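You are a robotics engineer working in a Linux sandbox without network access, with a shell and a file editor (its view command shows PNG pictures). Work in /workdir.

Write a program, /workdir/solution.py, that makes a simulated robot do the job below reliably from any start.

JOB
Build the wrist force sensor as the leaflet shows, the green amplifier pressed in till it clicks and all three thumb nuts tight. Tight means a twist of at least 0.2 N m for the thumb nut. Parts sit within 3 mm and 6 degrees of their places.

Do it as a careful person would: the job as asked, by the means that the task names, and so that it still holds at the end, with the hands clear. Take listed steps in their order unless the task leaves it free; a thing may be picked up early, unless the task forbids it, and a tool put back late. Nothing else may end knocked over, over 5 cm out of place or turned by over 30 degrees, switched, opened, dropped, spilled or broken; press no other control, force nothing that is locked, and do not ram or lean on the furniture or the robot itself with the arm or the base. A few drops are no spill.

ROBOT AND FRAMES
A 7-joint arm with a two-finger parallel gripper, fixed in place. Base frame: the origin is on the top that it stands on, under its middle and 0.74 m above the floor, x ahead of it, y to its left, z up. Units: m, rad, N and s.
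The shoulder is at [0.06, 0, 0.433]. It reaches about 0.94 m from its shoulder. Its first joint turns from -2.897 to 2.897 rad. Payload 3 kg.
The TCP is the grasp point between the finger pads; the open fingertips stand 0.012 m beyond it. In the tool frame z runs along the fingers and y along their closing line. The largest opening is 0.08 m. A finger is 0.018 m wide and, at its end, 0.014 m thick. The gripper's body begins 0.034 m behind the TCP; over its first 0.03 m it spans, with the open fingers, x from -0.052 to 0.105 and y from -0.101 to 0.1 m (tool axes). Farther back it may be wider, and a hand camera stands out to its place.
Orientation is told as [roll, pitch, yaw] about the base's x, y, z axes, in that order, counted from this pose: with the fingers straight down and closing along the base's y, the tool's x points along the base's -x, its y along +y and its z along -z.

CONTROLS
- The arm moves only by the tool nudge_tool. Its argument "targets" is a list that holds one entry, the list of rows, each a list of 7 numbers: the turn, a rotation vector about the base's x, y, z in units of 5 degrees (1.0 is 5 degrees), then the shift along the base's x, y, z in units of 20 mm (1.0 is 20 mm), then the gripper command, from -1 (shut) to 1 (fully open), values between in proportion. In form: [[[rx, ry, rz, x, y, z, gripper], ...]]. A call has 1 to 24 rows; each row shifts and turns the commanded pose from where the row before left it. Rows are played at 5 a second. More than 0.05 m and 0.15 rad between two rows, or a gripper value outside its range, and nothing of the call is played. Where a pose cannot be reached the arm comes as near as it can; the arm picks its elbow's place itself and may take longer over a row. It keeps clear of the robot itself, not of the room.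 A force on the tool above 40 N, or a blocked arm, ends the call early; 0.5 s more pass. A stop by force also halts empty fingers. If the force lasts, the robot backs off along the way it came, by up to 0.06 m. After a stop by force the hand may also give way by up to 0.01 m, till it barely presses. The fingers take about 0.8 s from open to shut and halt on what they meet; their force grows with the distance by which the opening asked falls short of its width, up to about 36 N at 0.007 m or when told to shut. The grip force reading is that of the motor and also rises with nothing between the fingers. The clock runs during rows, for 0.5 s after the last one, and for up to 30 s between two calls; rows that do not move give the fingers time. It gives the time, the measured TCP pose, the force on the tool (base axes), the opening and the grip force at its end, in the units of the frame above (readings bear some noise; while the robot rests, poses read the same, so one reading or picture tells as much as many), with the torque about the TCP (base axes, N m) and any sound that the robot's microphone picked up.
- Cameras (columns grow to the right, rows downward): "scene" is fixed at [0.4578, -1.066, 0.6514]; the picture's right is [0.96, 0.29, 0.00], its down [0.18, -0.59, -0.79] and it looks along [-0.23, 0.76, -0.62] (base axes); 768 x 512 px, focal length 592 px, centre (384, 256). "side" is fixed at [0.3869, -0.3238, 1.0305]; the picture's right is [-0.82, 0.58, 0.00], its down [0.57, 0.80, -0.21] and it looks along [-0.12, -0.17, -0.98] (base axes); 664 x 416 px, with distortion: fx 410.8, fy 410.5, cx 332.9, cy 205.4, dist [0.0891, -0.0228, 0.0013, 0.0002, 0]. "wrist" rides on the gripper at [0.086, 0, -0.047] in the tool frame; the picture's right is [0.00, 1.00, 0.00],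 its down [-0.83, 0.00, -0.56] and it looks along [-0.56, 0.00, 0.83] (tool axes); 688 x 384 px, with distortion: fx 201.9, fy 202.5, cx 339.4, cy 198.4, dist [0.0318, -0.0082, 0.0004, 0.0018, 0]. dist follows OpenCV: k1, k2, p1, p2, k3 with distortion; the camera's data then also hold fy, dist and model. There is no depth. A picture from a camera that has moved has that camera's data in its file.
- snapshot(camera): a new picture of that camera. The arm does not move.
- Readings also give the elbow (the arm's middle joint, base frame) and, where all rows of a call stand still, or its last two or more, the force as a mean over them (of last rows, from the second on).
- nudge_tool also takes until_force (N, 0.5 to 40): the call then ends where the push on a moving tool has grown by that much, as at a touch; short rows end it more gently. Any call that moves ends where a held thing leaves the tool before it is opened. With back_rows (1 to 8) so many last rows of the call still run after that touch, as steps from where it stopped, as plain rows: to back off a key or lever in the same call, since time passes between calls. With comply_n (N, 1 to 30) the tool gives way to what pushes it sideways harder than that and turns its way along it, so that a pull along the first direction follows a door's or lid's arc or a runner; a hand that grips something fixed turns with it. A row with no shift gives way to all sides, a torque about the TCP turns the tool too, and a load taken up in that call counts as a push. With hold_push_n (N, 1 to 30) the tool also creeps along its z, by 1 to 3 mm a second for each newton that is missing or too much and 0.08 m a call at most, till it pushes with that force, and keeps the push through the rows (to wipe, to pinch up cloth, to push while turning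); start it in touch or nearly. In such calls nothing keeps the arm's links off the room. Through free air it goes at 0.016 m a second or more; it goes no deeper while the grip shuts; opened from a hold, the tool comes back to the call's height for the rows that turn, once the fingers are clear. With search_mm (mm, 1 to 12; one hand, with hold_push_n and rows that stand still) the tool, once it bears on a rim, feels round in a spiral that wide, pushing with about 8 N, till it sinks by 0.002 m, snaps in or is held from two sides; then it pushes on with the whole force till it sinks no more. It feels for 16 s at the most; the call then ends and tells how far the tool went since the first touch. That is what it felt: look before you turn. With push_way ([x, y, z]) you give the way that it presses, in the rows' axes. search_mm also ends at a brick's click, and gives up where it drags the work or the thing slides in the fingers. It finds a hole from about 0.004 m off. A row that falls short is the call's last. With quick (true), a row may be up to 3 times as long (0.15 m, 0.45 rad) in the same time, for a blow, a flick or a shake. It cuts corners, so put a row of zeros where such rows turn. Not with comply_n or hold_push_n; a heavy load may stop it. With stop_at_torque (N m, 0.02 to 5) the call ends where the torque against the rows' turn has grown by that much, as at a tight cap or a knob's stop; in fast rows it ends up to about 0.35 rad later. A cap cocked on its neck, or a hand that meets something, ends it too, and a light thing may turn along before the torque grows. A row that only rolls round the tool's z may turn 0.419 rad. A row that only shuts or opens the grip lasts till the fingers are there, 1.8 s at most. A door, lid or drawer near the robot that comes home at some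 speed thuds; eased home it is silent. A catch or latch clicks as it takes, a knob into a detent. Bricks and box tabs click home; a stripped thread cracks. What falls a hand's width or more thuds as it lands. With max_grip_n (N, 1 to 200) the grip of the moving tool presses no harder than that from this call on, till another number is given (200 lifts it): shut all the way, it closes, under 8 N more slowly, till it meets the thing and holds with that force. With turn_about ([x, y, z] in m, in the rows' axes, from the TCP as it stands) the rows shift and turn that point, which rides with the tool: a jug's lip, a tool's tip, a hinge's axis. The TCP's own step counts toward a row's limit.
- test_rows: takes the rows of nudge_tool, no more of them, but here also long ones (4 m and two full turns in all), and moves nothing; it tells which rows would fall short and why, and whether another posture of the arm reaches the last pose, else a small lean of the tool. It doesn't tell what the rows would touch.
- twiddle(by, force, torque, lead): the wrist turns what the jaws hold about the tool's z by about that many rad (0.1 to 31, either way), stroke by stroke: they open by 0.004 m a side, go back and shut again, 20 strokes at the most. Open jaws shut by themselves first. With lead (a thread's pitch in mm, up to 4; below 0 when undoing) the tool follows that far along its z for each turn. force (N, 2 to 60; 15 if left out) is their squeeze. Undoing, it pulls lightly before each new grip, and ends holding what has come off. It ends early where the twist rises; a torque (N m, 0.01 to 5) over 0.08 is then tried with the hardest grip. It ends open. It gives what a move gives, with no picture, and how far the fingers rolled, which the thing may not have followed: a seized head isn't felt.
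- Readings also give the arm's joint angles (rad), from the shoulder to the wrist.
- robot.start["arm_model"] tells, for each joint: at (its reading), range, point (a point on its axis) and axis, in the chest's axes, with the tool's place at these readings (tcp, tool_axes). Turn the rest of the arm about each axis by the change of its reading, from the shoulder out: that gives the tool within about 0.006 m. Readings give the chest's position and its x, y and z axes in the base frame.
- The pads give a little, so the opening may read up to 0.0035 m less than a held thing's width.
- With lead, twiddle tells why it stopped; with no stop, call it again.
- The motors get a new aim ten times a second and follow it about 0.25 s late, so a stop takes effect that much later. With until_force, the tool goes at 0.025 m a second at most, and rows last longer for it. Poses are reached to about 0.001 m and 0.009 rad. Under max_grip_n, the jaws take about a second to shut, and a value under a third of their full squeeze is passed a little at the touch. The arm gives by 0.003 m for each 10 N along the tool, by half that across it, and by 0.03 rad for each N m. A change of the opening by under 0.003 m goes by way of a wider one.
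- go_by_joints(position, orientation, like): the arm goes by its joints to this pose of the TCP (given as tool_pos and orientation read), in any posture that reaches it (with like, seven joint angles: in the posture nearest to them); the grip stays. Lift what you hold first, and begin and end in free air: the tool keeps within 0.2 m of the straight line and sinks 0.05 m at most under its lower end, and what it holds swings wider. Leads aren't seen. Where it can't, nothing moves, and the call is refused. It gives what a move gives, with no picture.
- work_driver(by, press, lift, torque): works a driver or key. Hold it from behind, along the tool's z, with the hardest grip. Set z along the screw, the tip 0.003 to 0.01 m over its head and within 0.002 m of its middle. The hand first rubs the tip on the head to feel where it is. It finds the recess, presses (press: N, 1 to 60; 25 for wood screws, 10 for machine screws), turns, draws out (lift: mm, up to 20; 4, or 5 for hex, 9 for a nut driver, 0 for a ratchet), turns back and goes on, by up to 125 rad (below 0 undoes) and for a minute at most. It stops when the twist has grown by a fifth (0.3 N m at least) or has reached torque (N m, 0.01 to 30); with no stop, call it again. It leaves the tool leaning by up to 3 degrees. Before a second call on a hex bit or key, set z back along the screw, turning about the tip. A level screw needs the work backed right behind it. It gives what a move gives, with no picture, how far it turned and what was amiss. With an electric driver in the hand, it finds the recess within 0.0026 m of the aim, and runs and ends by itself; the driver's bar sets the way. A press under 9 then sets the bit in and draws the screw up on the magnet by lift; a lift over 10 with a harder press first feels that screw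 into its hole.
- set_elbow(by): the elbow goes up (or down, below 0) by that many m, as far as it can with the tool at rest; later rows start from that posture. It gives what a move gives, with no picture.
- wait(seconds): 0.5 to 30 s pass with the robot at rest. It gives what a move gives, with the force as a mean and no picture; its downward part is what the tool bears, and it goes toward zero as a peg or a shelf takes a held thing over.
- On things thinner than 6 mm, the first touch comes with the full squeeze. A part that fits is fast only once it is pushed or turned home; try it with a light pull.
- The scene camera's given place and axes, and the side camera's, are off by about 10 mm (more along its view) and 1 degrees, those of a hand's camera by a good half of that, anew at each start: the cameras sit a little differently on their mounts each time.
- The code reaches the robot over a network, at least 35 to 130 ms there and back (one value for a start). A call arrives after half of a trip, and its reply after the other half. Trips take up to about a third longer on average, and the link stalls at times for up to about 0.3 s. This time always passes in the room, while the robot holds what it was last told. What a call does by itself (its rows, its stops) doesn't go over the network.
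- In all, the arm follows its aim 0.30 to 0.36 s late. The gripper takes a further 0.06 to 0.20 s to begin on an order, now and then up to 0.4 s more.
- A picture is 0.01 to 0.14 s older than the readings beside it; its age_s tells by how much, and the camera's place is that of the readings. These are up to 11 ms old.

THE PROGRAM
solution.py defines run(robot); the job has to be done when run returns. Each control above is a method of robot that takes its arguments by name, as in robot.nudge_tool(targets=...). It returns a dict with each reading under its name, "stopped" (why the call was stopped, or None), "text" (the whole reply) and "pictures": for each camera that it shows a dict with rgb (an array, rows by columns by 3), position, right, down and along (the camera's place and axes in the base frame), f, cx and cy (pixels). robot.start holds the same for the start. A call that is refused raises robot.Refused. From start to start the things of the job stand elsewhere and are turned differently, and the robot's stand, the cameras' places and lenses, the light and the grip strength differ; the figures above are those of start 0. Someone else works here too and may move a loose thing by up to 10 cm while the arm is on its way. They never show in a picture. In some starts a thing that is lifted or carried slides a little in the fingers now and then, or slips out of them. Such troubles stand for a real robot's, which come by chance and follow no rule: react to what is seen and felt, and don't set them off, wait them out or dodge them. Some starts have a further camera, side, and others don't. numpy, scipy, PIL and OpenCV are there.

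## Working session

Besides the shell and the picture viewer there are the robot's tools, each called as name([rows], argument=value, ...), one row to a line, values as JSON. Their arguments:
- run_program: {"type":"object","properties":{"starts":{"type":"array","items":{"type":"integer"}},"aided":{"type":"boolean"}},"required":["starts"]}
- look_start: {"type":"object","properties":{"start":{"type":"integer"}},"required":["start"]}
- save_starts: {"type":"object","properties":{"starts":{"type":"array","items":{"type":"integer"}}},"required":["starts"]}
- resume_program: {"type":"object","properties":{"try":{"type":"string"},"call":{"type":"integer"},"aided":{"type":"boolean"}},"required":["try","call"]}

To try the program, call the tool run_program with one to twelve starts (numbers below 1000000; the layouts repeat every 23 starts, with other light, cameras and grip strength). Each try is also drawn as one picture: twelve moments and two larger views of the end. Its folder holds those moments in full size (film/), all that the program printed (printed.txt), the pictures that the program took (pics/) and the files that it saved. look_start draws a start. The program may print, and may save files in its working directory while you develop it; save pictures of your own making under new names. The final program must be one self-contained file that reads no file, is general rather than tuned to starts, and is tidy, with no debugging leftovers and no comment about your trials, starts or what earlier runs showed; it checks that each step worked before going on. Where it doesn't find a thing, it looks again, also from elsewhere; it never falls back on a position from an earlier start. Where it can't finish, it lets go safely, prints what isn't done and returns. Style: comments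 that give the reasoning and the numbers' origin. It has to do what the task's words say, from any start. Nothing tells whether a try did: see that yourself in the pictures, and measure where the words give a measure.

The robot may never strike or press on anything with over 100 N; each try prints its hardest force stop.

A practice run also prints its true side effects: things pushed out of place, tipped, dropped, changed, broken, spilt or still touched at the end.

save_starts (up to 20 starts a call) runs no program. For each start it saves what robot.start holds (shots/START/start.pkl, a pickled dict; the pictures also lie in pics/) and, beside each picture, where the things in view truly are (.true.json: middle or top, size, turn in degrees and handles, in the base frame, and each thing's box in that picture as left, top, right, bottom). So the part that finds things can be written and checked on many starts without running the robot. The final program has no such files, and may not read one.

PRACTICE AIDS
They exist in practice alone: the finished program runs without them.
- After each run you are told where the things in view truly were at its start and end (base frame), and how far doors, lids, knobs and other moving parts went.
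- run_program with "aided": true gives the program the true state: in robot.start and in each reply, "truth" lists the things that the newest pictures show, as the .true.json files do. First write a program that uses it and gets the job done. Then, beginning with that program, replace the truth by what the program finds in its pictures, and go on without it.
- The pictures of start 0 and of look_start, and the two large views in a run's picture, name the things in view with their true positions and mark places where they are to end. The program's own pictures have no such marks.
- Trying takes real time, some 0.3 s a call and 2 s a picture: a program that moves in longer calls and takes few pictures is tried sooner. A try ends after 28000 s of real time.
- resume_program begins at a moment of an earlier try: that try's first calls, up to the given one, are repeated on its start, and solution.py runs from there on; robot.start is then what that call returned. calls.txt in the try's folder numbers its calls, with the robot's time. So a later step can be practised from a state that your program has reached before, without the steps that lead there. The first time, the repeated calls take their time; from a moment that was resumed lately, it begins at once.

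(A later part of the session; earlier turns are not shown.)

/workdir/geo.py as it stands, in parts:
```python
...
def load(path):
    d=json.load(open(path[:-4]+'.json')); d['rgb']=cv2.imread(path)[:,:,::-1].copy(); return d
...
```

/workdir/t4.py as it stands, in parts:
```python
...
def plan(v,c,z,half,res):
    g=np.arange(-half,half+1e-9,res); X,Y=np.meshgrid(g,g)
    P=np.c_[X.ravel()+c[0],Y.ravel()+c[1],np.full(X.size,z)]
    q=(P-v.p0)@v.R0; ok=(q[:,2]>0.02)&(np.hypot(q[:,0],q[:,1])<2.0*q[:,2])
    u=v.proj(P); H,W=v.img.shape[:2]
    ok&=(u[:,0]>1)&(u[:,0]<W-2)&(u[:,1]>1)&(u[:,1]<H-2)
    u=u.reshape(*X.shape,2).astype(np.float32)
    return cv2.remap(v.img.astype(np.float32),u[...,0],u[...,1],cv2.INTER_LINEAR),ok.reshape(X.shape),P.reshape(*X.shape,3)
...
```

View /workdir/v/a.png

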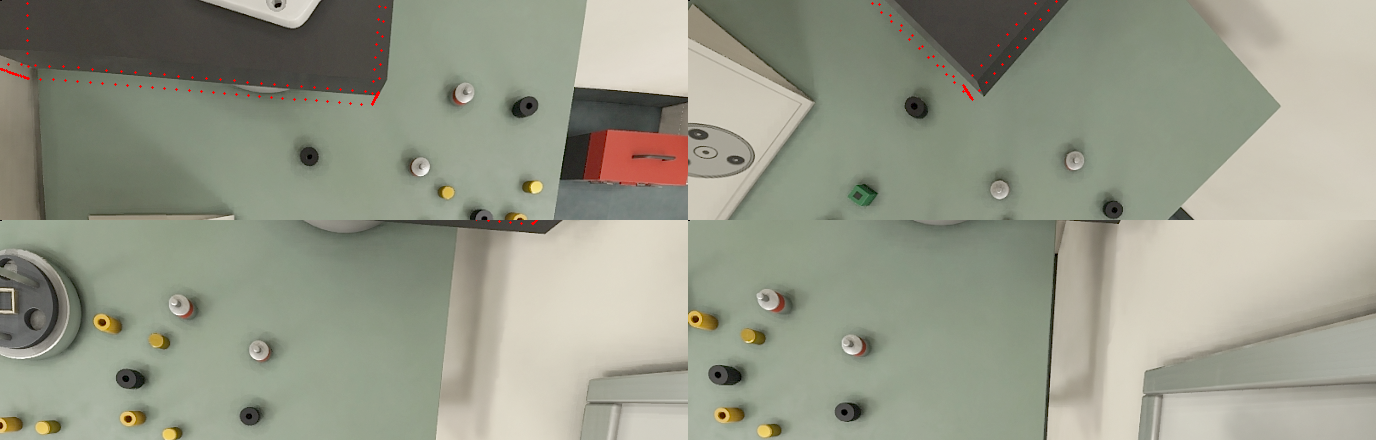

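View /workdir/v/b.png

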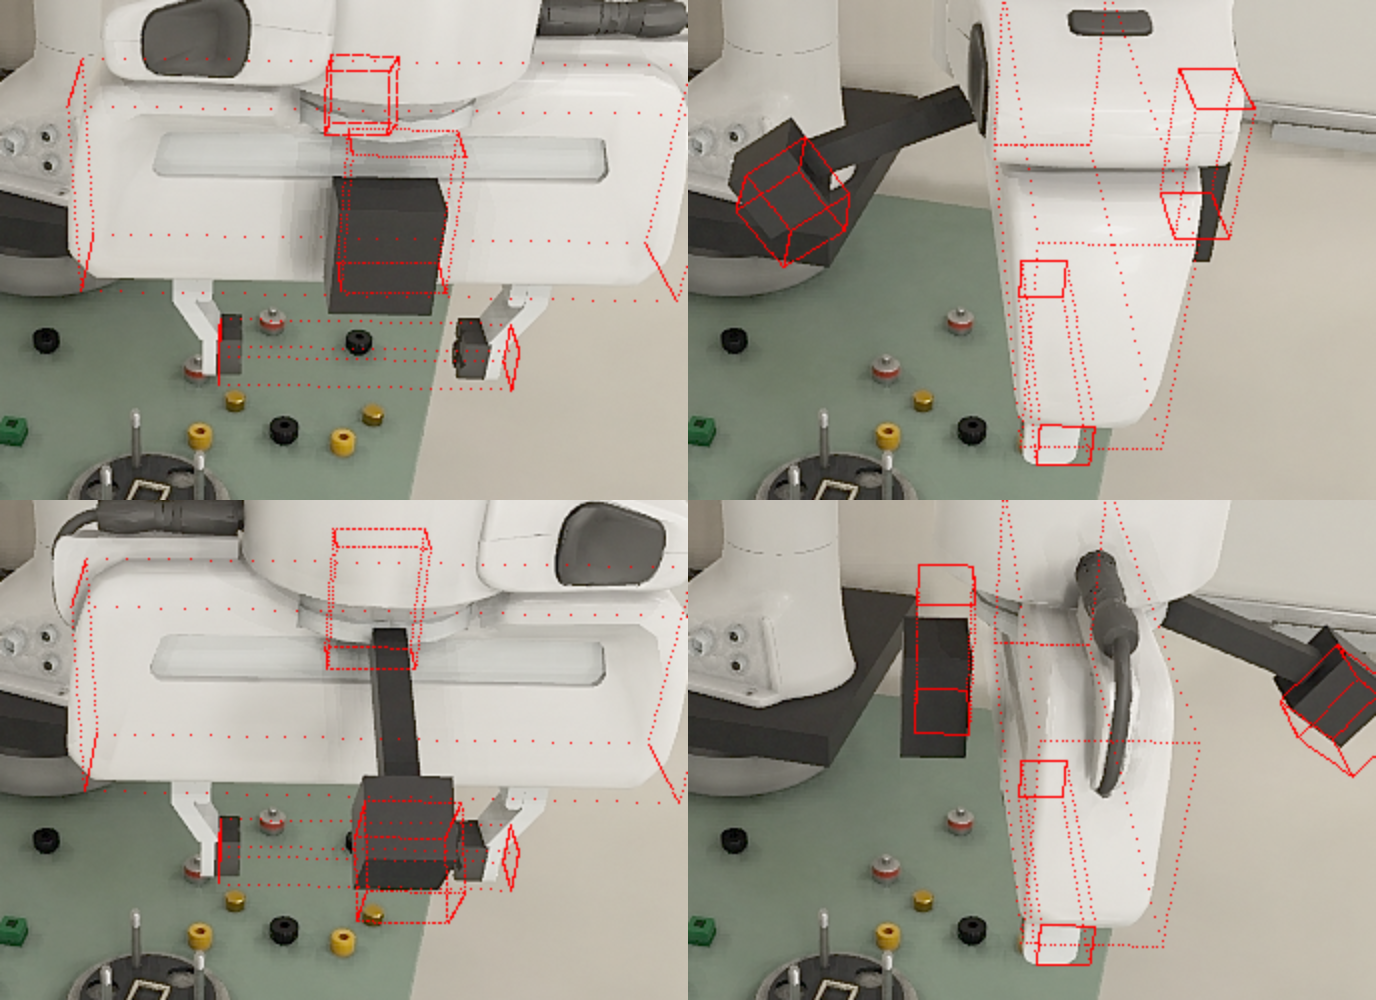

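```bash
cd /workdir; mkdir -p src; cat > src/10_head.py <<'E'
"""Builds the wrist force sensor in the leaflet's order."""
from dataclasses import dataclass

import cv2
import numpy as np
from scipy.optimize import least_squares
from scipy.spatial.transform import Rotation

MM = 0.001
DEG = np.pi / 180
UP = np.array([0.0, 0.0, 1.0])


class Trouble(Exception):
    """A step did not work; the text says what is amiss."""


def wrap(angle, period=2 * np.pi):
    return (angle + period / 2) % period - period / 2


def heading(angle):
    return np.array([np.cos(angle), np.sin(angle)])


def point(xy, z):
    return np.array([xy[0], xy[1], z])


def apart(a, b):
    """Distance in plan."""
    return float(np.hypot(a[0] - b[0], a[1] - b[1]))
E
cat > src/20_arm.py <<'E'


# ---------------------------------------------------------------- the arm

FINGERS_DOWN = np.diag([-1.0, 1.0, -1.0])   # the tool's axes at orientation zero
SHOULDER = np.array([0.06, 0.0])
TIP = 12 * MM        # the fingertips stand this far beyond the TCP
TRAVEL_Z = 0.135     # TCP height at which a held part clears the studs and the robot's stand
GATE = 0.31          # from this radius on, the hand can spin without meeting the robot's foot


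def attitude(yaw, lean=0.0):
    """Tool axes with a level closing line. A lean above zero raises the camera."""
    return Rotation.from_euler("yz", [lean, yaw]).as_matrix() @ FINGERS_DOWN


def yaw_and_lean(axes):
    yaw = np.arctan2(-axes[0, 1], axes[1, 1])
    return yaw, np.arctan2(-axes[:2, 2] @ heading(yaw), -axes[2, 2])


def polar(p):
    return apart(p, SHOULDER), np.arctan2(p[1] - SHOULDER[1], p[0] - SHOULDER[0])


def gate(p):
    """The nearest place over p, or outward of it, from which the arm may travel."""
    radius, bearing = polar(p)
    return point(SHOULDER + max(radius, GATE) * heading(bearing), max(p[2], TRAVEL_Z))


class Kinematics:
    """The arm's model, used to choose postures that stay off the joints' ends."""

    def __init__(self, start):
        model = start["arm_model"]
        chest = np.array(start["chest position"])
        self.home = np.array(model["at"])
        self.low, self.high = np.array(model["range"]).T
        self.points = np.array(model["point"]) + chest
        self.axes = np.array(model["axis"]) / np.linalg.norm(model["axis"], axis=1)[:, None]
        self.tcp = np.array(model["tcp"]) + chest
        self.tool = np.array(model["tool_axes"]).T

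    def forward(self, joints):
        """TCP, tool axes and Jacobian."""
        turns = Rotation.from_rotvec(self.axes * (joints - self.home)[:, None]).as_matrix()
        rot, shift = np.eye(3), np.zeros(3)
        axes, points = [], []
        for turn, axis, p in zip(turns, self.axes, self.points):
            axes.append(rot @ axis)
            points.append(rot @ p + shift)
            shift = shift + rot @ (p - turn @ p)
            rot = rot @ turn
        tcp = rot @ self.tcp + shift
        return tcp, rot @ self.tool, np.r_[np.cross(axes, tcp - points).T, np.transpose(axes)]

    def solve(self, p, axes, seed):
        """Joints near seed for this pose, or None. The fifth joint keeps closest to its seed."""
        weight = np.array([1, 1, 1, 0.2, 0.2, 0.2])
        pull = np.diag([1, 0.2, 2, 0.2, 6, 0.2, 0.2]) * 2e-6
        joints = np.clip(seed, self.low, self.high)
        for _ in range(40):
            at, now, jacobian = self.forward(joints)
            error = weight * np.r_[p - at, Rotation.from_matrix(axes @ now.T).as_rotvec()]
            jacobian = jacobian * weight[:, None]
            step = np.linalg.solve(jacobian.T @ jacobian + pull + 0.02 * (error @ error) * np.eye(7),
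                                   jacobian.T @ error + pull @ (seed - joints))
            joints = np.clip(joints + step / max(1, np.abs(step).max() / 0.3), self.low, self.high)
            if np.abs(step).max() < 1e-3:
                break
        return joints if np.linalg.norm(error) < 2 * MM else None

    def margin(self, joints):
        return min((joints - self.low).min(), (self.high - joints).min())

    def posture(self, poses):
        """Joints at the first of these poses from which all the others follow, or None.

        The plain posture has the elbow up and the wrist on the shoulder's side of the hand. It
        cannot come nearer than about 0.25 m; there the forearm is rolled to put the wrist outside.
        """
        p, axes = poses[0]
        bearing = polar(p)[1]
        for roll in (0.0, 2.3, -2.3):
            middle = (self.low[6] + self.high[6]) / 2
            last = middle + wrap(bearing - yaw_and_lean(axes)[0] - roll - middle)
            chain = [np.array([bearing, 0.4, 0.0, 2.5, roll, 0.2, last])]
            for pose in poses:
                joints = self.solve(*pose, chain[-1])
                if joints is None or self.margin(joints) < 0.08 or abs(joints[4] - roll) > 0.9:
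                    break
                chain.append(joints)
            else:
                return chain[1]
        return None


class Arm:
    """Keeps the commanded pose (aim), as the rows of a nudge count from it."""

    def __init__(self, robot):
        self.robot = robot
        self.kinematics = Kinematics(robot.start)
        self.reading = robot.start
        self.aim, self.aim_axes = self.at, self.axes
        self.jaw = 1.0
        self.heard = ""

    @property
    def at(self):
        return np.array(self.reading["tool_pos"])

    @property
    def axes(self):
        return Rotation.from_euler("xyz", self.reading["orientation"]).as_matrix() @ FINGERS_DOWN

    @property
    def joints(self):
        return np.array(self.reading["joint angles"])

    @property
    def width(self):
        return self.reading["gripper_width"]

    def call(self, control, **arguments):
        self.reading = getattr(self.robot, control)(**arguments)
        self.heard += "".join(line for line in self.reading["text"].splitlines() if "heard" in line)
        return self.reading

    def rows(self, p, axes, step):
        shift = p - self.aim
        turn = Rotation.from_matrix(axes @ self.aim_axes.T).as_rotvec()
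        count = int(max(1, np.ceil(np.linalg.norm(shift) / step), np.ceil(np.linalg.norm(turn) / 0.12)))
        return [[*(turn / count / (5 * DEG)).tolist(), *(shift / count / 0.02).tolist(), self.jaw]] * count

    def move(self, p, axes=None, step=0.025, still=0, **options):
        """Goes straight to the pose, step metres a row. Tells whether it got there unhindered."""
        axes = self.aim_axes if axes is None else axes
        start, p = self.aim, np.array(p, float)
        rows = self.rows(p, axes, step) + [[0.0] * 6 + [self.jaw]] * still
        for first in range(0, len(rows), 24):
            reply = self.call("nudge_tool", targets=[rows[first:first + 24]], **options)
            if reply["stopped"] or "out of reach" in reply["text"]:
                if "on the row's line" in reply["text"] and np.allclose(axes, self.aim_axes):
                    way = (p - start) / max(np.linalg.norm(p - start), 1e-9)
                    self.aim = start + way * ((self.at - start) @ way)
                else:
                    self.aim, self.aim_axes = self.at, self.axes
                return False
        self.aim, self.aim_axes = p, axes
        return True

    def shift(self, by, **options):
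        return self.move(self.aim + by, **options)

    def set_jaw(self, opening, **options):
        self.jaw = float(np.clip(opening / 0.04 - 1, -1, 1))
        self.call("nudge_tool", targets=[[[0.0] * 6 + [self.jaw]] * 2], **options)

    def travel(self, p, axes, joints):
        """Goes up, round the robot's foot and on to a pose in free air, arriving in this posture.

        The way is cut into short legs, since a long move by the joints strays from the line.
        """
        start, goal = gate(self.aim), gate(p)
        start[2] = goal[2] = max(start[2], goal[2])
        first = self.kinematics.solve(start, self.aim_axes, self.joints)
        last = self.kinematics.solve(goal, axes, joints)
        if first is None or last is None:
            return False
        if not (self.move(point(self.aim, start[2])) and self.move(start)):
            return False
        first = self.joints
        (r0, b0), (r1, b1) = polar(start), polar(goal)
        lean0, lean1 = yaw_and_lean(self.aim_axes)[1], yaw_and_lean(axes)[1]
        legs = int(np.ceil(max(0.1, abs(r1 - r0) / 0.15, abs(last[4] - first[4]) / 0.9)))
        for share in np.arange(1, legs + 1) / legs:
            seed = first + share * (last - first)
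            via = point(SHOULDER + (r0 + share * (r1 - r0)) * heading(b0 + share * (b1 - b0)), goal[2])
            yaw = yaw_and_lean(axes if share == 1 else self.kinematics.forward(seed)[1])[0]
            lean = lean0 + share * (lean1 - lean0)
            like = self.kinematics.solve(via, attitude(yaw, lean), seed)
            try:
                reply = self.call("go_by_joints", position=via.tolist(), orientation=[0.0, float(lean), float(yaw)],
                                  like=(seed if like is None else like).tolist())
            except self.robot.Refused:
                return False
            self.aim, self.aim_axes = via, attitude(yaw, lean)
            if reply["stopped"]:
                self.aim, self.aim_axes = self.at, self.axes
                return False
        return self.move(point(p, goal[2]), axes) and self.move(p)
E
cat > dev.py <<'E'


# ---- DEV
import pickle as _pk, time as _time
_OUT = open('out.txt', 'w')
def P(*x): print(*x, file=_OUT, flush=True)
_STD = ('time','tool_pos','orientation','ft_force','torque','gripper_width','finger_force','joint angles','elbow','chest position','chest axes',"joints allow a turn about the tool's z of",'stops so far','mean force')
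class _Rec:
    def __init__(s, robot): s._r = robot; s.start = robot.start; s.Refused = robot.Refused; s.log = []; s.f = open('calls.pkl', 'wb'); _pk.dump(robot.start, s.f); s.n = 0
    def __getattr__(s, name):
        fn = getattr(s._r, name)
        def call(**kw):
            s.n += 1
            try: r = fn(**kw)
            except s.Refused as e:
                P(' #%d' % s.n, name, 'REFUSED', e); _pk.dump((name, kw, e.args), s.f); raise
            _pk.dump((name, kw, r), s.f); s.f.flush()
            if 'tool_pos' in r:
                ex = [l for l in r['text'].split('\n') if l.split(':')[0] not in _STD and 'changed by as much' not in l]
                P(' #%d' % s.n, name[:5], r['time'], np.round(np.array(r['tool_pos']) * 1000, 1).tolist(), np.round(np.degrees(r['orientation']), 1).tolist(), 'F', r.get('mean force', r['ft_force']), 'w', round(r['gripper_width'] * 1000, 1), 'q', np.round(r['joint angles'], 1).tolist(), 'STOP' if r['stopped'] else '', *ex)
            elif name != 'snapshot': P(' #%d' % s.n, name, r['text'])
            else: P(' #%d' % s.n, 'snap', kw['camera'])
            return r
        return call
E
cat src/10_head.py src/20_arm.py dev.py > solution.py; cat >> solution.py <<'E'
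def run(robot):
    robot=_Rec(robot); a=Arm(robot); K=a.kinematics
    def to(p,R,*more):
        p=np.array(p); q=K.posture([(p,R),*more]); P('posture',None if q is None else np.round(q,2))
        if q is not None: P('travel',a.travel(p,R,q))
    a.shift([0,0,0.01])
    for xy,yaw in (((0.25,0.3),60),((0.08,0.36),90),((0.33,0.18),20)):
        to([*xy,0.2],attitude(yaw*DEG,30*DEG)); robot.snapshot(camera='wrist')
    # close bush
    g=np.array([0.245,0.071,0.03]); R=attitude(180*DEG)
    to(g+[0,0,0.1],R,(g,R)); a.move(g,until_force=5); a.move(g+[0,0,0.1])
    g=np.array([0.004,0.26,0.04]); R=attitude(-90*DEG,-15*DEG)
    to(g+[0,0.03,0.1],R,(g,R)); 
    a.move(g+[0,0.04,0],until_force=5); robot.snapshot(camera='wrist')
    for lean in (0,-15,-25):
      for y in (0.26,0.25,0.24,0.23,0.22):
        R=attitude(-90*DEG,lean*DEG); P(lean,y); robot.test_rows(targets=[a.rows(np.array([0.004,y,0.018]),R,1)])
    a.shift([0,0,0.1])
    to([0.395,0.215,0.135],attitude(0.5))
E
```

```text
(no output)
```

run_program(starts=[19])

```text
start 19: the program ran to its end; ended at 68 s after 58 calls; force stops 0; side effects: none; picture: runs/009_start19/film.png
truly, at the start (base frame, m): load cell middle [0.442, 0.119, 0.013], turned 21.0 degrees; load cap middle [0.051, 0.395, 0.006], turned -148.0 degrees; preload bush middle [0.245, 0.071, 0.008], turned -97.0 degrees; load cell middle [0.261, 0.289, 0.013], turned 15.0 degrees; load cap middle [0.215, 0.295, 0.006], turned -74.0 degrees; preload bush middle [0.439, 0.397, 0.008], turned -163.0 degrees; load cell middle [0.179, 0.388, 0.013], turned -1.0 degrees; load cap middle [0.004, 0.224, 0.006], turned -71.0 degrees; preload bush middle [0.259, 0.207, 0.008], turned -20.0 degrees; housing ring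 middle [0.562, 0.365, 0.015], turned -10.0 degrees; tool plate middle [0.556, 0.204, 0.011], turned -101.0 degrees; amplifier module middle [0.382, 0.125, 0.008], turned -103.0 degrees; thumb nut middle [0.305, 0.345, 0.008], turned 118.0 degrees; thumb nut middle [0.099, 0.296, 0.008], turned 135.0 degrees; thumb nut middle [0.379, 0.051, 0.008], turned -107.0 degrees; force sensor leaflet middle [0.374, -0.093, 0.133], turned -177.0 degrees
truly, at the end (base frame, m): load cell middle [0.442, 0.119, 0.013], turned 21.0 degrees; load cap middle [0.051, 0.395, 0.006], turned -148.0 degrees; preload bush middle [0.245, 0.071, 0.008], turned -97.0 degrees; load cell middle [0.261, 0.289, 0.013], turned 15.0 degrees; load cap middle [0.215, 0.295, 0.006], turned -74.0 degrees; preload bush middle [0.439, 0.397, 0.008], turned -163.0 degrees; load cell middle [0.179, 0.388, 0.013], turned -1.0 degrees; load cap middle [0.004, 0.224, 0.006], turned -71.0 degrees; preload bush middle [0.259, 0.207, 0.008], turned -20.0 degrees; housing ring middle [0.562, 0.365, 0.015], turned -10.0 degrees; tool plate middle [0.556, 0.204, 0.011], turned -101.0 degrees; amplifier module middle [0.382, 0.125, 0.008], turned -103.0 degrees; thumb nut middle [0.305, 0.345, 0.008], turned 118.0 degrees; thumb nut middle [0.099, 0.296, 0.008], turned 135.0 degrees; thumb nut middle [0.379, 0.051, 0.008], turned -107.0 degrees; sensor flange middle [0.395, 0.235, 0.039], turned 180.0 degrees
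```

```bash
cd /workdir; cut -c1-230 runs/009_start19/out.txt
```

```text
 #1 nudge 1.0 [484.2, -25.4, 327.7] [0.0, 0.0, 0.0] F [0.5, -0.4, -0.1] w 80.1 q [0.0, -0.2, -0.1, 2.6, -0.0, 0.8, -0.0] 
posture [ 1.02  0.18 -0.01  2.5  -0.02  0.99 -0.02]
 #2 nudge 1.9 [484.2, -25.4, 327.5] [0.0, 0.0, 0.0] F [-0.02, -0.06, -0.03] w 80.1 q [0.0, -0.2, -0.1, 2.6, -0.0, 0.8, -0.0] 
 #3 nudge 2.9 [484.2, -25.4, 327.5] [0.0, 0.0, 0.0] F [0.03, 0.03, 0.22] w 80.1 q [0.0, -0.2, -0.1, 2.6, -0.0, 0.8, -0.0] 
 #4 go_by 5.4 [250.0, 300.2, 328.0] [0.0, 29.8, 60.0] F [-0.4, 0.3, -0.3] w 80.1 q [1.0, -0.1, 0.1, 2.4, -0.0, 1.3, -0.0] 
 #5 nudge 6.3 [249.9, 300.1, 328.0] [0.1, 29.8, 59.9] F [0.1, 0.21, -0.03] w 80.1 q [1.0, -0.1, 0.1, 2.4, -0.0, 1.3, -0.0] 
 #6 nudge 8.2 [250.1, 299.2, 199.6] [0.1, 29.9, 59.9] F [0.0, 0.5, 0.3] w 80.1 q [0.9, 0.2, 0.1, 2.5, -0.0, 1.0, -0.0] 
travel True
 #7 snap wrist
posture [ 1.53  0.19 -0.01  2.48 -0.03  0.99 -0.03]
 #8 nudge 9.2 [250.1, 299.2, 199.7] [0.1, 29.8, 59.9] F [-0.15, 0.17, 0.22] w 80.1 q [0.9, 0.2, 0.1, 2.5, -0.0, 1.0, -0.0] 
 #9 nudge 10.1 [250.2, 299.2, 199.7] [0.1, 29.8, 59.9] F [-0.04, 0.19, 0.04] w 80.1 q [0.9, 0.2, 0.1, 2.5, -0.0, 1.0, -0.0] 
 #10 go_by 11.9 [79.5, 360.0, 200.1] [-0.3, 29.9, 89.7] F [0.1, -0.3, -0.1] w 80.1 q [1.5, 0.2, -0.0, 2.5, -0.0, 1.0, -0.0] 
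 #11 nudge 12.8 [79.9, 360.0, 199.9] [-0.2, 29.9, 89.7] F [-0.09, 0.02, -0.1] w 80.1 q [1.5, 0.2, -0.0, 2.5, -0.0, 1.0, -0.0] 
 #12 nudge 13.7 [79.9, 360.0, 200.0] [-0.2, 29.9, 89.7] F [-0.01, 0.34, -0.03] w 80.1 q [1.5, 0.2, -0.0, 2.5, -0.0, 1.0, -0.0] 
travel True
 #13 snap wrist
posture [0.53 0.11 0.02 2.61 0.12 0.95 0.1 ]
 #14 nudge 14.7 [79.9, 360.0, 200.0] [-0.2, 29.9, 89.7] F [0.09, -0.15, 0.18] w 80.1 q [1.5, 0.2, -0.0, 2.5, -0.0, 1.0, -0.0] 
 #15 nudge 15.6 [79.9, 360.0, 199.9] [-0.2, 29.9, 89.7] F [0.28, 0.12, -0.12] w 80.1 q [1.5, 0.2, -0.0, 2.5, -0.0, 1.0, -0.0] 
 #16 go_by 18.1 [330.3, 180.2, 199.8] [-0.1, 29.8, 20.0] F [0.5, 0.7, 0.5] w 80.1 q [0.6, 0.1, -0.0, 2.6, 0.1, 0.9, 0.1] 
 #17 nudge 19.0 [330.1, 180.3, 199.7] [-0.1, 29.9, 20.1] F [0.14, 0.06, 0.15] w 80.1 q [0.6, 0.1, -0.0, 2.6, 0.1, 0.9, 0.1] 
 #18 nudge 19.9 [330.1, 180.4, 199.7] [-0.1, 29.9, 20.1] F [-0.07, 0.15, 0.04] w 80.1 q [0.6, 0.1, -0.0, 2.6, 0.1, 0.9, 0.1] 
travel True
 #19 snap wrist
posture [ 0.59  0.25  0.1   2.87  2.33 -0.03  1.49]
 #20 nudge 20.9 [330.1, 180.3, 199.7] [-0.1, 29.9, 20.1] F [0.04, -0.13, 0.09] w 80.1 q [0.6, 0.1, -0.0, 2.6, 0.1, 0.9, 0.1] 
 #21 nudge 21.8 [330.1, 180.4, 199.7] [-0.1, 29.9, 20.1] F [0.02, 0.32, 0.12] w 80.1 q [0.6, 0.1, -0.0, 2.6, 0.1, 0.9, 0.1] 
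 #22 go_by 23.5 [338.5, 157.0, 199.9] [0.0, 20.2, -44.7] F [-0.4, -1.1, 0.4] w 80.1 q [0.2, -0.1, 0.2, 2.9, 0.7, 0.6, 0.6] 
 #23 go_by 25.7 [344.7, 133.9, 200.1] [-0.2, 9.9, -115.3] F [0.0, 0.3, 0.3] w 80.1 q [-0.4, -0.1, 1.0, 3.0, 1.1, 0.2, 1.6] 
 #24 go_by 28.7 [348.8, 111.2, 200.1] [0.0, 0.1, 179.9] F [-0.7, 0.8, 0.8] w 80.1 q [-0.2, 0.3, 0.7, 2.5, 2.7, -0.5, 0.9] 
 #25 nudge 30.5 [245.1, 71.3, 200.2] [-0.1, 0.2, 179.9] F [-1.2, -0.3, 0.2] w 80.1 q [-1.0, 0.1, 1.4, 2.8, 2.9, -0.3, 0.7] 
 #26 nudge 32.4 [244.6, 70.9, 130.8] [-0.1, -0.2, -179.8] F [0.1, 0.5, 0.8] w 80.1 q [0.6, 0.2, 0.1, 2.9, 2.3, -0.0, 1.5] 
travel True
 #27 nudge 37.0 [245.6, 70.3, 30.1] [-0.1, -0.2, -179.8] F [-0.1, 0.8, -0.4] w 80.1 q [0.9, 0.7, -0.2, 2.7, 2.5, 0.3, 1.3] 
 #28 nudge 38.5 [245.4, 71.4, 129.7] [-0.1, -0.2, -179.9] F [-0.2, 0.3, -0.5] w 80.1 q [0.6, 0.2, 0.1, 2.9, 2.2, -0.0, 1.6] 
posture [ 1.67  0.16  0.08  2.85  0.09  0.39 -3.05]
 #29 nudge 39.4 [245.4, 71.6, 139.7] [0.0, -0.1, -179.8] F [-0.3, -1.1, 0.1] w 80.1 q [0.4, 0.2, 0.3, 2.9, 2.2, -0.1, 1.7] 
 #30 nudge 41.1 [350.5, 110.7, 140.2] [0.0, -0.3, -179.8] F [0.6, -0.3, -0.5] w 80.1 q [-0.1, 0.5, 0.7, 2.5, 2.3, -0.4, 1.3] 
 #31 go_by 44.3 [268.9, 229.0, 139.5] [0.0, -4.9, -29.9] F [-0.5, -0.5, 0.0] w 80.1 q [0.2, 0.5, 0.9, 2.6, 1.8, -0.5, -0.3] 
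 #32 go_by 46.8 [143.8, 298.4, 139.9] [-0.1, -9.8, 122.2] F [-0.5, -0.2, 0.0] w 80.1 q [0.5, 0.3, 0.9, 3.0, 0.7, -0.2, -1.5] 
 #33 go_by 49.7 [0.8, 304.5, 139.7] [0.2, -15.0, -90.0] F [0.2, -0.1, -0.6] w 80.1 q [1.6, 0.2, 0.1, 2.8, 0.0, 0.4, -3.0] 
 #34 nudge 50.6 [4.1, 290.2, 139.8] [0.2, -14.9, -90.1] F [0.0, 0.0, 0.2] w 80.1 q [1.6, 0.2, 0.2, 2.9, 0.0, 0.4, -3.0] 
 #35 nudge 51.5 [4.1, 290.4, 139.9] [0.2, -15.0, -90.1] F [0.25, 0.06, 0.29] w 80.1 q [1.6, 0.2, 0.2, 2.9, 0.0, 0.4, -3.0] 
travel True
 #36 nudge 56.2 [4.4, 299.8, 39.5] [0.2, -15.0, -90.1] F [0.7, -0.7, -0.4] w 80.1 q [1.6, 0.6, 0.1, 2.7, -0.0, 0.1, -3.0] 
 #37 snap wrist
0 0.26
 #38 test_rows would fall short: row 3 (row 3: the arm would meet the robot's body; short by 0.009 m and 0.052 rad; no clear posture reaches the last pose from here; it does with the tool turned by [-0.192, -0.192, 0.0] rad about 
0 0.25
 #39 test_rows would fall short: row 3 (row 3: the arm would meet the robot's body; short by 0.017 m and 0.087 rad; no clear posture reaches the last pose from here; it does with the tool turned by [-0.524, 0.0, 0.0] rad about the
0 0.24
 #40 test_rows would fall short: row 2, 3 (row 2: the arm would meet the robot's body; short by 0.005 m and 0.017 rad; no clear posture reaches the last pose from here; it does with the tool turned by [-0.524, 0.0, 0.0] rad about 
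0 0.23
 #41 test_rows would fall short: row 2, 3 (row 2: the arm would meet the robot's body; short by 0.011 m and 0.035 rad; no clear posture reaches the last pose from here)
0 0.22
 #42 test_rows would fall short: row 2, 3 (row 2: the arm would meet the robot's body; short by 0.017 m and 0.052 rad; no clear posture reaches the last pose from here)
-15 0.26
 #43 test_rows every row is in reach
-15 0.25
 #44 test_rows would fall short: row 1 (row 1: the arm would meet the robot's body; short by 0.007 m and 0.0 rad; no clear posture reaches the last pose from here; it does with the tool turned by [-0.192, -0.175, 0.052] rad about 
-15 0.24
 #45 test_rows would fall short: row 1 (row 1: the arm would meet the robot's body; short by 0.017 m and 0.0 rad; no clear posture reaches the last pose from here; it does with the tool turned by [-0.262, 0.0, 0.0] rad about the b
-15 0.23
 #46 test_rows would fall short: row 1 (row 1: the arm would meet the robot's body; short by 0.027 m and 0.0 rad; no clear posture reaches the last pose from here; it does with the tool turned by [-0.524, 0.0, 0.0] rad about the b
-15 0.22
 #47 test_rows would fall short: row 1 (row 1: the arm would meet the robot's body; short by 0.037 m and 0.0 rad; no clear posture reaches the last pose from here)
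-25 0.26
 #48 test_rows every row is in reach
-25 0.25
 #49 test_rows every row is in reach
-25 0.24
 #50 test_rows would fall short: row 2 (row 2: the arm would meet the robot's body; short by 0.007 m and 0.017 rad; no clear posture reaches the last pose from here; it does with the tool turned by [-0.192, -0.175, 0.07] rad about
-25 0.23
 #51 test_rows would fall short: row 2 (row 2: the arm would meet the robot's body; short by 0.02 m and 0.052 rad; no clear posture reaches the last pose from here; it does with the tool turned by [-0.262, 0.0, 0.0] rad about the 
-25 0.22
 #52 test_rows would fall short: row 2 (row 2: the arm would meet the robot's body; short by 0.031 m and 0.07 rad; no clear posture reaches the last pose from here; it does with the tool turned by [-0.524, 0.0, 0.0] rad about the 
 #53 nudge 58.9 [3.5, 300.1, 140.9] [0.2, -14.8, -90.1] F [-0.1, -0.7, 0.2] w 80.1 q [1.6, 0.2, 0.1, 2.8, 0.0, 0.4, -3.0] 
posture [ 0.57  0.3   0.    2.69 -0.    0.15  0.07]
 #54 nudge 59.8 [3.6, 300.2, 140.6] [0.2, -15.0, -90.1] F [-0.06, -0.04, -0.22] w 80.1 q [1.6, 0.2, 0.1, 2.8, 0.0, 0.4, -3.0] 
 #55 nudge 60.7 [2.7, 304.6, 140.5] [0.2, -15.0, -90.1] F [-0.3, -0.8, -0.4] w 80.1 q [1.6, 0.2, 0.1, 2.8, 0.0, 0.4, -3.0] 
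 #56 go_by 65.7 [395.2, 214.3, 139.6] [0.1, 0.1, 28.7] F [-0.3, -0.5, -0.2] w 80.1 q [0.6, 0.3, 0.0, 2.7, 0.0, 0.2, 0.1] 
 #57 nudge 66.6 [395.0, 214.5, 139.7] [0.1, 0.1, 28.7] F [-0.14, -0.08, -0.25] w 80.1 q [0.6, 0.3, 0.0, 2.7, 0.0, 0.2, 0.1] 
 #58 nudge 67.5 [394.9, 214.4, 135.4] [0.1, 0.1, 28.7] F [0.0, 0.0, -0.2] w 80.1 q [0.6, 0.3, 0.0, 2.7, 0.0, 0.1, 0.1] 
travel True
```

```bash
cd /workdir; cat src/10_head.py src/20_arm.py dev.py > solution.py; cat >> solution.py <<'E'
import re
def run(robot):
    raw=robot; robot=_Rec(robot); a=Arm(robot); K=a.kinematics
    def to(p,R,*more):
        p=np.array(p); q=K.posture([(p,R),*more]); P('posture',None if q is None else np.round(q,2))
        if q is not None: P('travel',a.travel(p,R,q))
        return q is not None
    def test(p,R):
        t=raw.test_rows(targets=[a.rows(np.array(p),R,1)])['text']
        if 'every' in t: return 'ok'
        m=re.search(r'short by ([\d.]+) m and ([\d.]+)',t)
        return ('B' if 'body' in t else 'J')+m.group(1)+'/'+m.group(2)
    def edge(p0,p1,R):
        p0=np.array(p0);p1=np.array(p1); lo,hi=0,1
        if test(p0,R)!='ok': return 'start '+test(p0,R)
        for _ in range(6):
            m=(lo+hi)/2
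            if test(p0+m*(p1-p0),R)=='ok': lo=m
            else: hi=m
        return np.round((p0+lo*(p1-p0))*1000,1).tolist(),test(p0+hi*(p1-p0),R)
    a.set_jaw(0.03)
    R=attitude(0); to([0.03,0.36,0.135],R); a.move([0.03,0.36,0.06])
    P('RES end to stand',edge([0.03,0.35,0.04],[0.03,0.286,0.04],R))
    P('RES end over stand',edge([0.03,0.28,0.11],[0.03,0.28,0.046],R))
    for lean in (-20,-28):
        R=attitude(-90*DEG,lean*DEG); to([0.004,0.31,0.135],R,([0.004,0.25,0.02],R)); a.move([0.004,0.30,0.05])
        P('RES lean',lean,edge([0.004,0.28,0.018],[0.004,0.216,0.018],R))
    for lean in (30,40,45,50,55,60):
        R=attitude(90*DEG,lean*DEG)
        if to([0.004,0.32,0.135],R,([0.004,0.224,0.02],R)):
            a.move([0.004,0.31,0.06])
            for z in (0.018,0.024): P('RES lean',lean,edge([0.004,0.30,z],[0.004,0.204,z],R))
            if lean==45: robot.snapshot(camera='wrist'); robot.snapshot(camera='side')
E
cat > t7.py <<'E'
from geo import *
def calls(run):
    f=open(f'runs/{run}/calls.pkl','rb'); out=[pickle.load(f)]
    while True:
        try: out.append(pickle.load(f))
        except EOFError: return out
E
```

```text
(no output)
```

run_program(starts=[19])

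```text
start 19: the program ran to its end; ended at 86 s after 185 calls; force stops 0; side effects: none; picture: runs/010_start19/film.png
truly, at the start (base frame, m): load cell middle [0.442, 0.119, 0.013], turned 21.0 degrees; load cap middle [0.051, 0.395, 0.006], turned -148.0 degrees; preload bush middle [0.245, 0.071, 0.008], turned -97.0 degrees; load cell middle [0.261, 0.289, 0.013], turned 15.0 degrees; load cap middle [0.215, 0.295, 0.006], turned -74.0 degrees; preload bush middle [0.439, 0.397, 0.008], turned -163.0 degrees; load cell middle [0.179, 0.388, 0.013], turned -1.0 degrees; load cap middle [0.004, 0.224, 0.006], turned -71.0 degrees; preload bush middle [0.259, 0.207, 0.008], turned -20.0 degrees; housing ring middle [0.562, 0.365, 0.015], turned -10.0 degrees; tool plate middle [0.556, 0.204, 0.011], turned -101.0 degrees; amplifier module middle [0.382, 0.125, 0.008], turned -103.0 degrees; thumb nut middle [0.305, 0.345, 0.008], turned 118.0 degrees; thumb nut middle [0.099, 0.296, 0.008], turned 135.0 degrees; thumb nut middle [0.379, 0.051, 0.008], turned -107.0 degrees; force sensor leaflet middle [0.374, -0.093, 0.133], turned -177.0 degrees
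truly, at the end (base frame, m): load cell middle [0.442, 0.119, 0.013], turned 21.0 degrees; load cap middle [0.051, 0.395, 0.006], turned -148.0 degrees; preload bush middle [0.245, 0.071, 0.008], turned -97.0 degrees; load cell middle [0.261, 0.289, 0.013], turned 15.0 degrees; load cap middle [0.215, 0.295, 0.006], turned -74.0 degrees; preload bush middle [0.439, 0.397, 0.008], turned -163.0 degrees; load cell middle [0.179, 0.388, 0.013], turned -1.0 degrees; load cap middle [0.004, 0.224, 0.006], turned -71.0 degrees; preload bush middle [0.259, 0.207, 0.008], turned -20.0 degrees; housing ring middle [0.562, 0.365, 0.015], turned -10.0 degrees; tool plate middle [0.556, 0.204, 0.011], turned -101.0 degrees; amplifier module middle [0.382, 0.125, 0.008], turned -103.0 degrees; thumb nut middle [0.305, 0.345, 0.008], turned 118.0 degrees; thumb nut middle [0.099, 0.296, 0.008], turned 135.0 degrees; thumb nut middle [0.379, 0.051, 0.008], turned -107.0 degrees; sensor flange middle [0.395, 0.235, 0.039], turned 180.0 degrees
```

```bash
cd /workdir; grep -E "RES|posture|travel|STOP|reach" runs/010_start19/out.txt | cut -c1-230
```

```text
posture [ 1.65  0.25  0.    2.8  -0.    0.08  1.65]
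travel True
RES end to stand ([30.0, 317.0, 40.0], 'B0.003/0.0')
RES end over stand ([30.0, 280.0, 74.0], 'B0.03/0.0')
posture [ 1.66  0.23  0.07  2.73  0.08  0.53 -3.05]
travel True
RES lean -20 ([4.0, 249.0, 18.0], 'B0.004/0.0')
posture [ 1.65  0.28  0.07  2.63  0.08  0.71 -3.07]
travel True
RES lean -28 ([4.0, 240.0, 18.0], 'B0.004/0.0')
posture [1.65 0.31 0.06 2.58 0.07 0.78 0.08]
travel True
RES lean 30 ([4.0, 210.0, 18.0], 'B0.003/0.0')
RES lean 30 ([4.0, 211.5, 24.0], 'B0.003/0.0')
posture [1.64 0.4  0.06 2.45 0.07 0.99 0.07]
travel True
RES lean 40 ([4.0, 205.5, 18.0], 'ok')
RES lean 40 ([4.0, 205.5, 24.0], 'ok')
posture [1.64 0.44 0.06 2.38 0.07 1.1  0.07]
travel True
RES lean 45 ([4.0, 205.5, 18.0], 'ok')
RES lean 45 ([4.0, 205.5, 24.0], 'ok')
posture [1.63 0.5  0.06 2.32 0.07 1.2  0.07]
travel True
RES lean 50 ([4.0, 205.5, 18.0], 'ok')
RES lean 50 ([4.0, 205.5, 24.0], 'ok')
posture [1.63 0.55 0.06 2.25 0.07 1.3  0.07]
travel True
RES lean 55 ([4.0, 205.5, 18.0], 'ok')
RES lean 55 ([4.0, 205.5, 24.0], 'ok')
posture [1.63 0.61 0.06 2.18 0.07 1.4  0.07]
travel True
RES lean 60 ([4.0, 205.5, 18.0], 'ok')
RES lean 60 ([4.0, 205.5, 24.0], 'ok')
```

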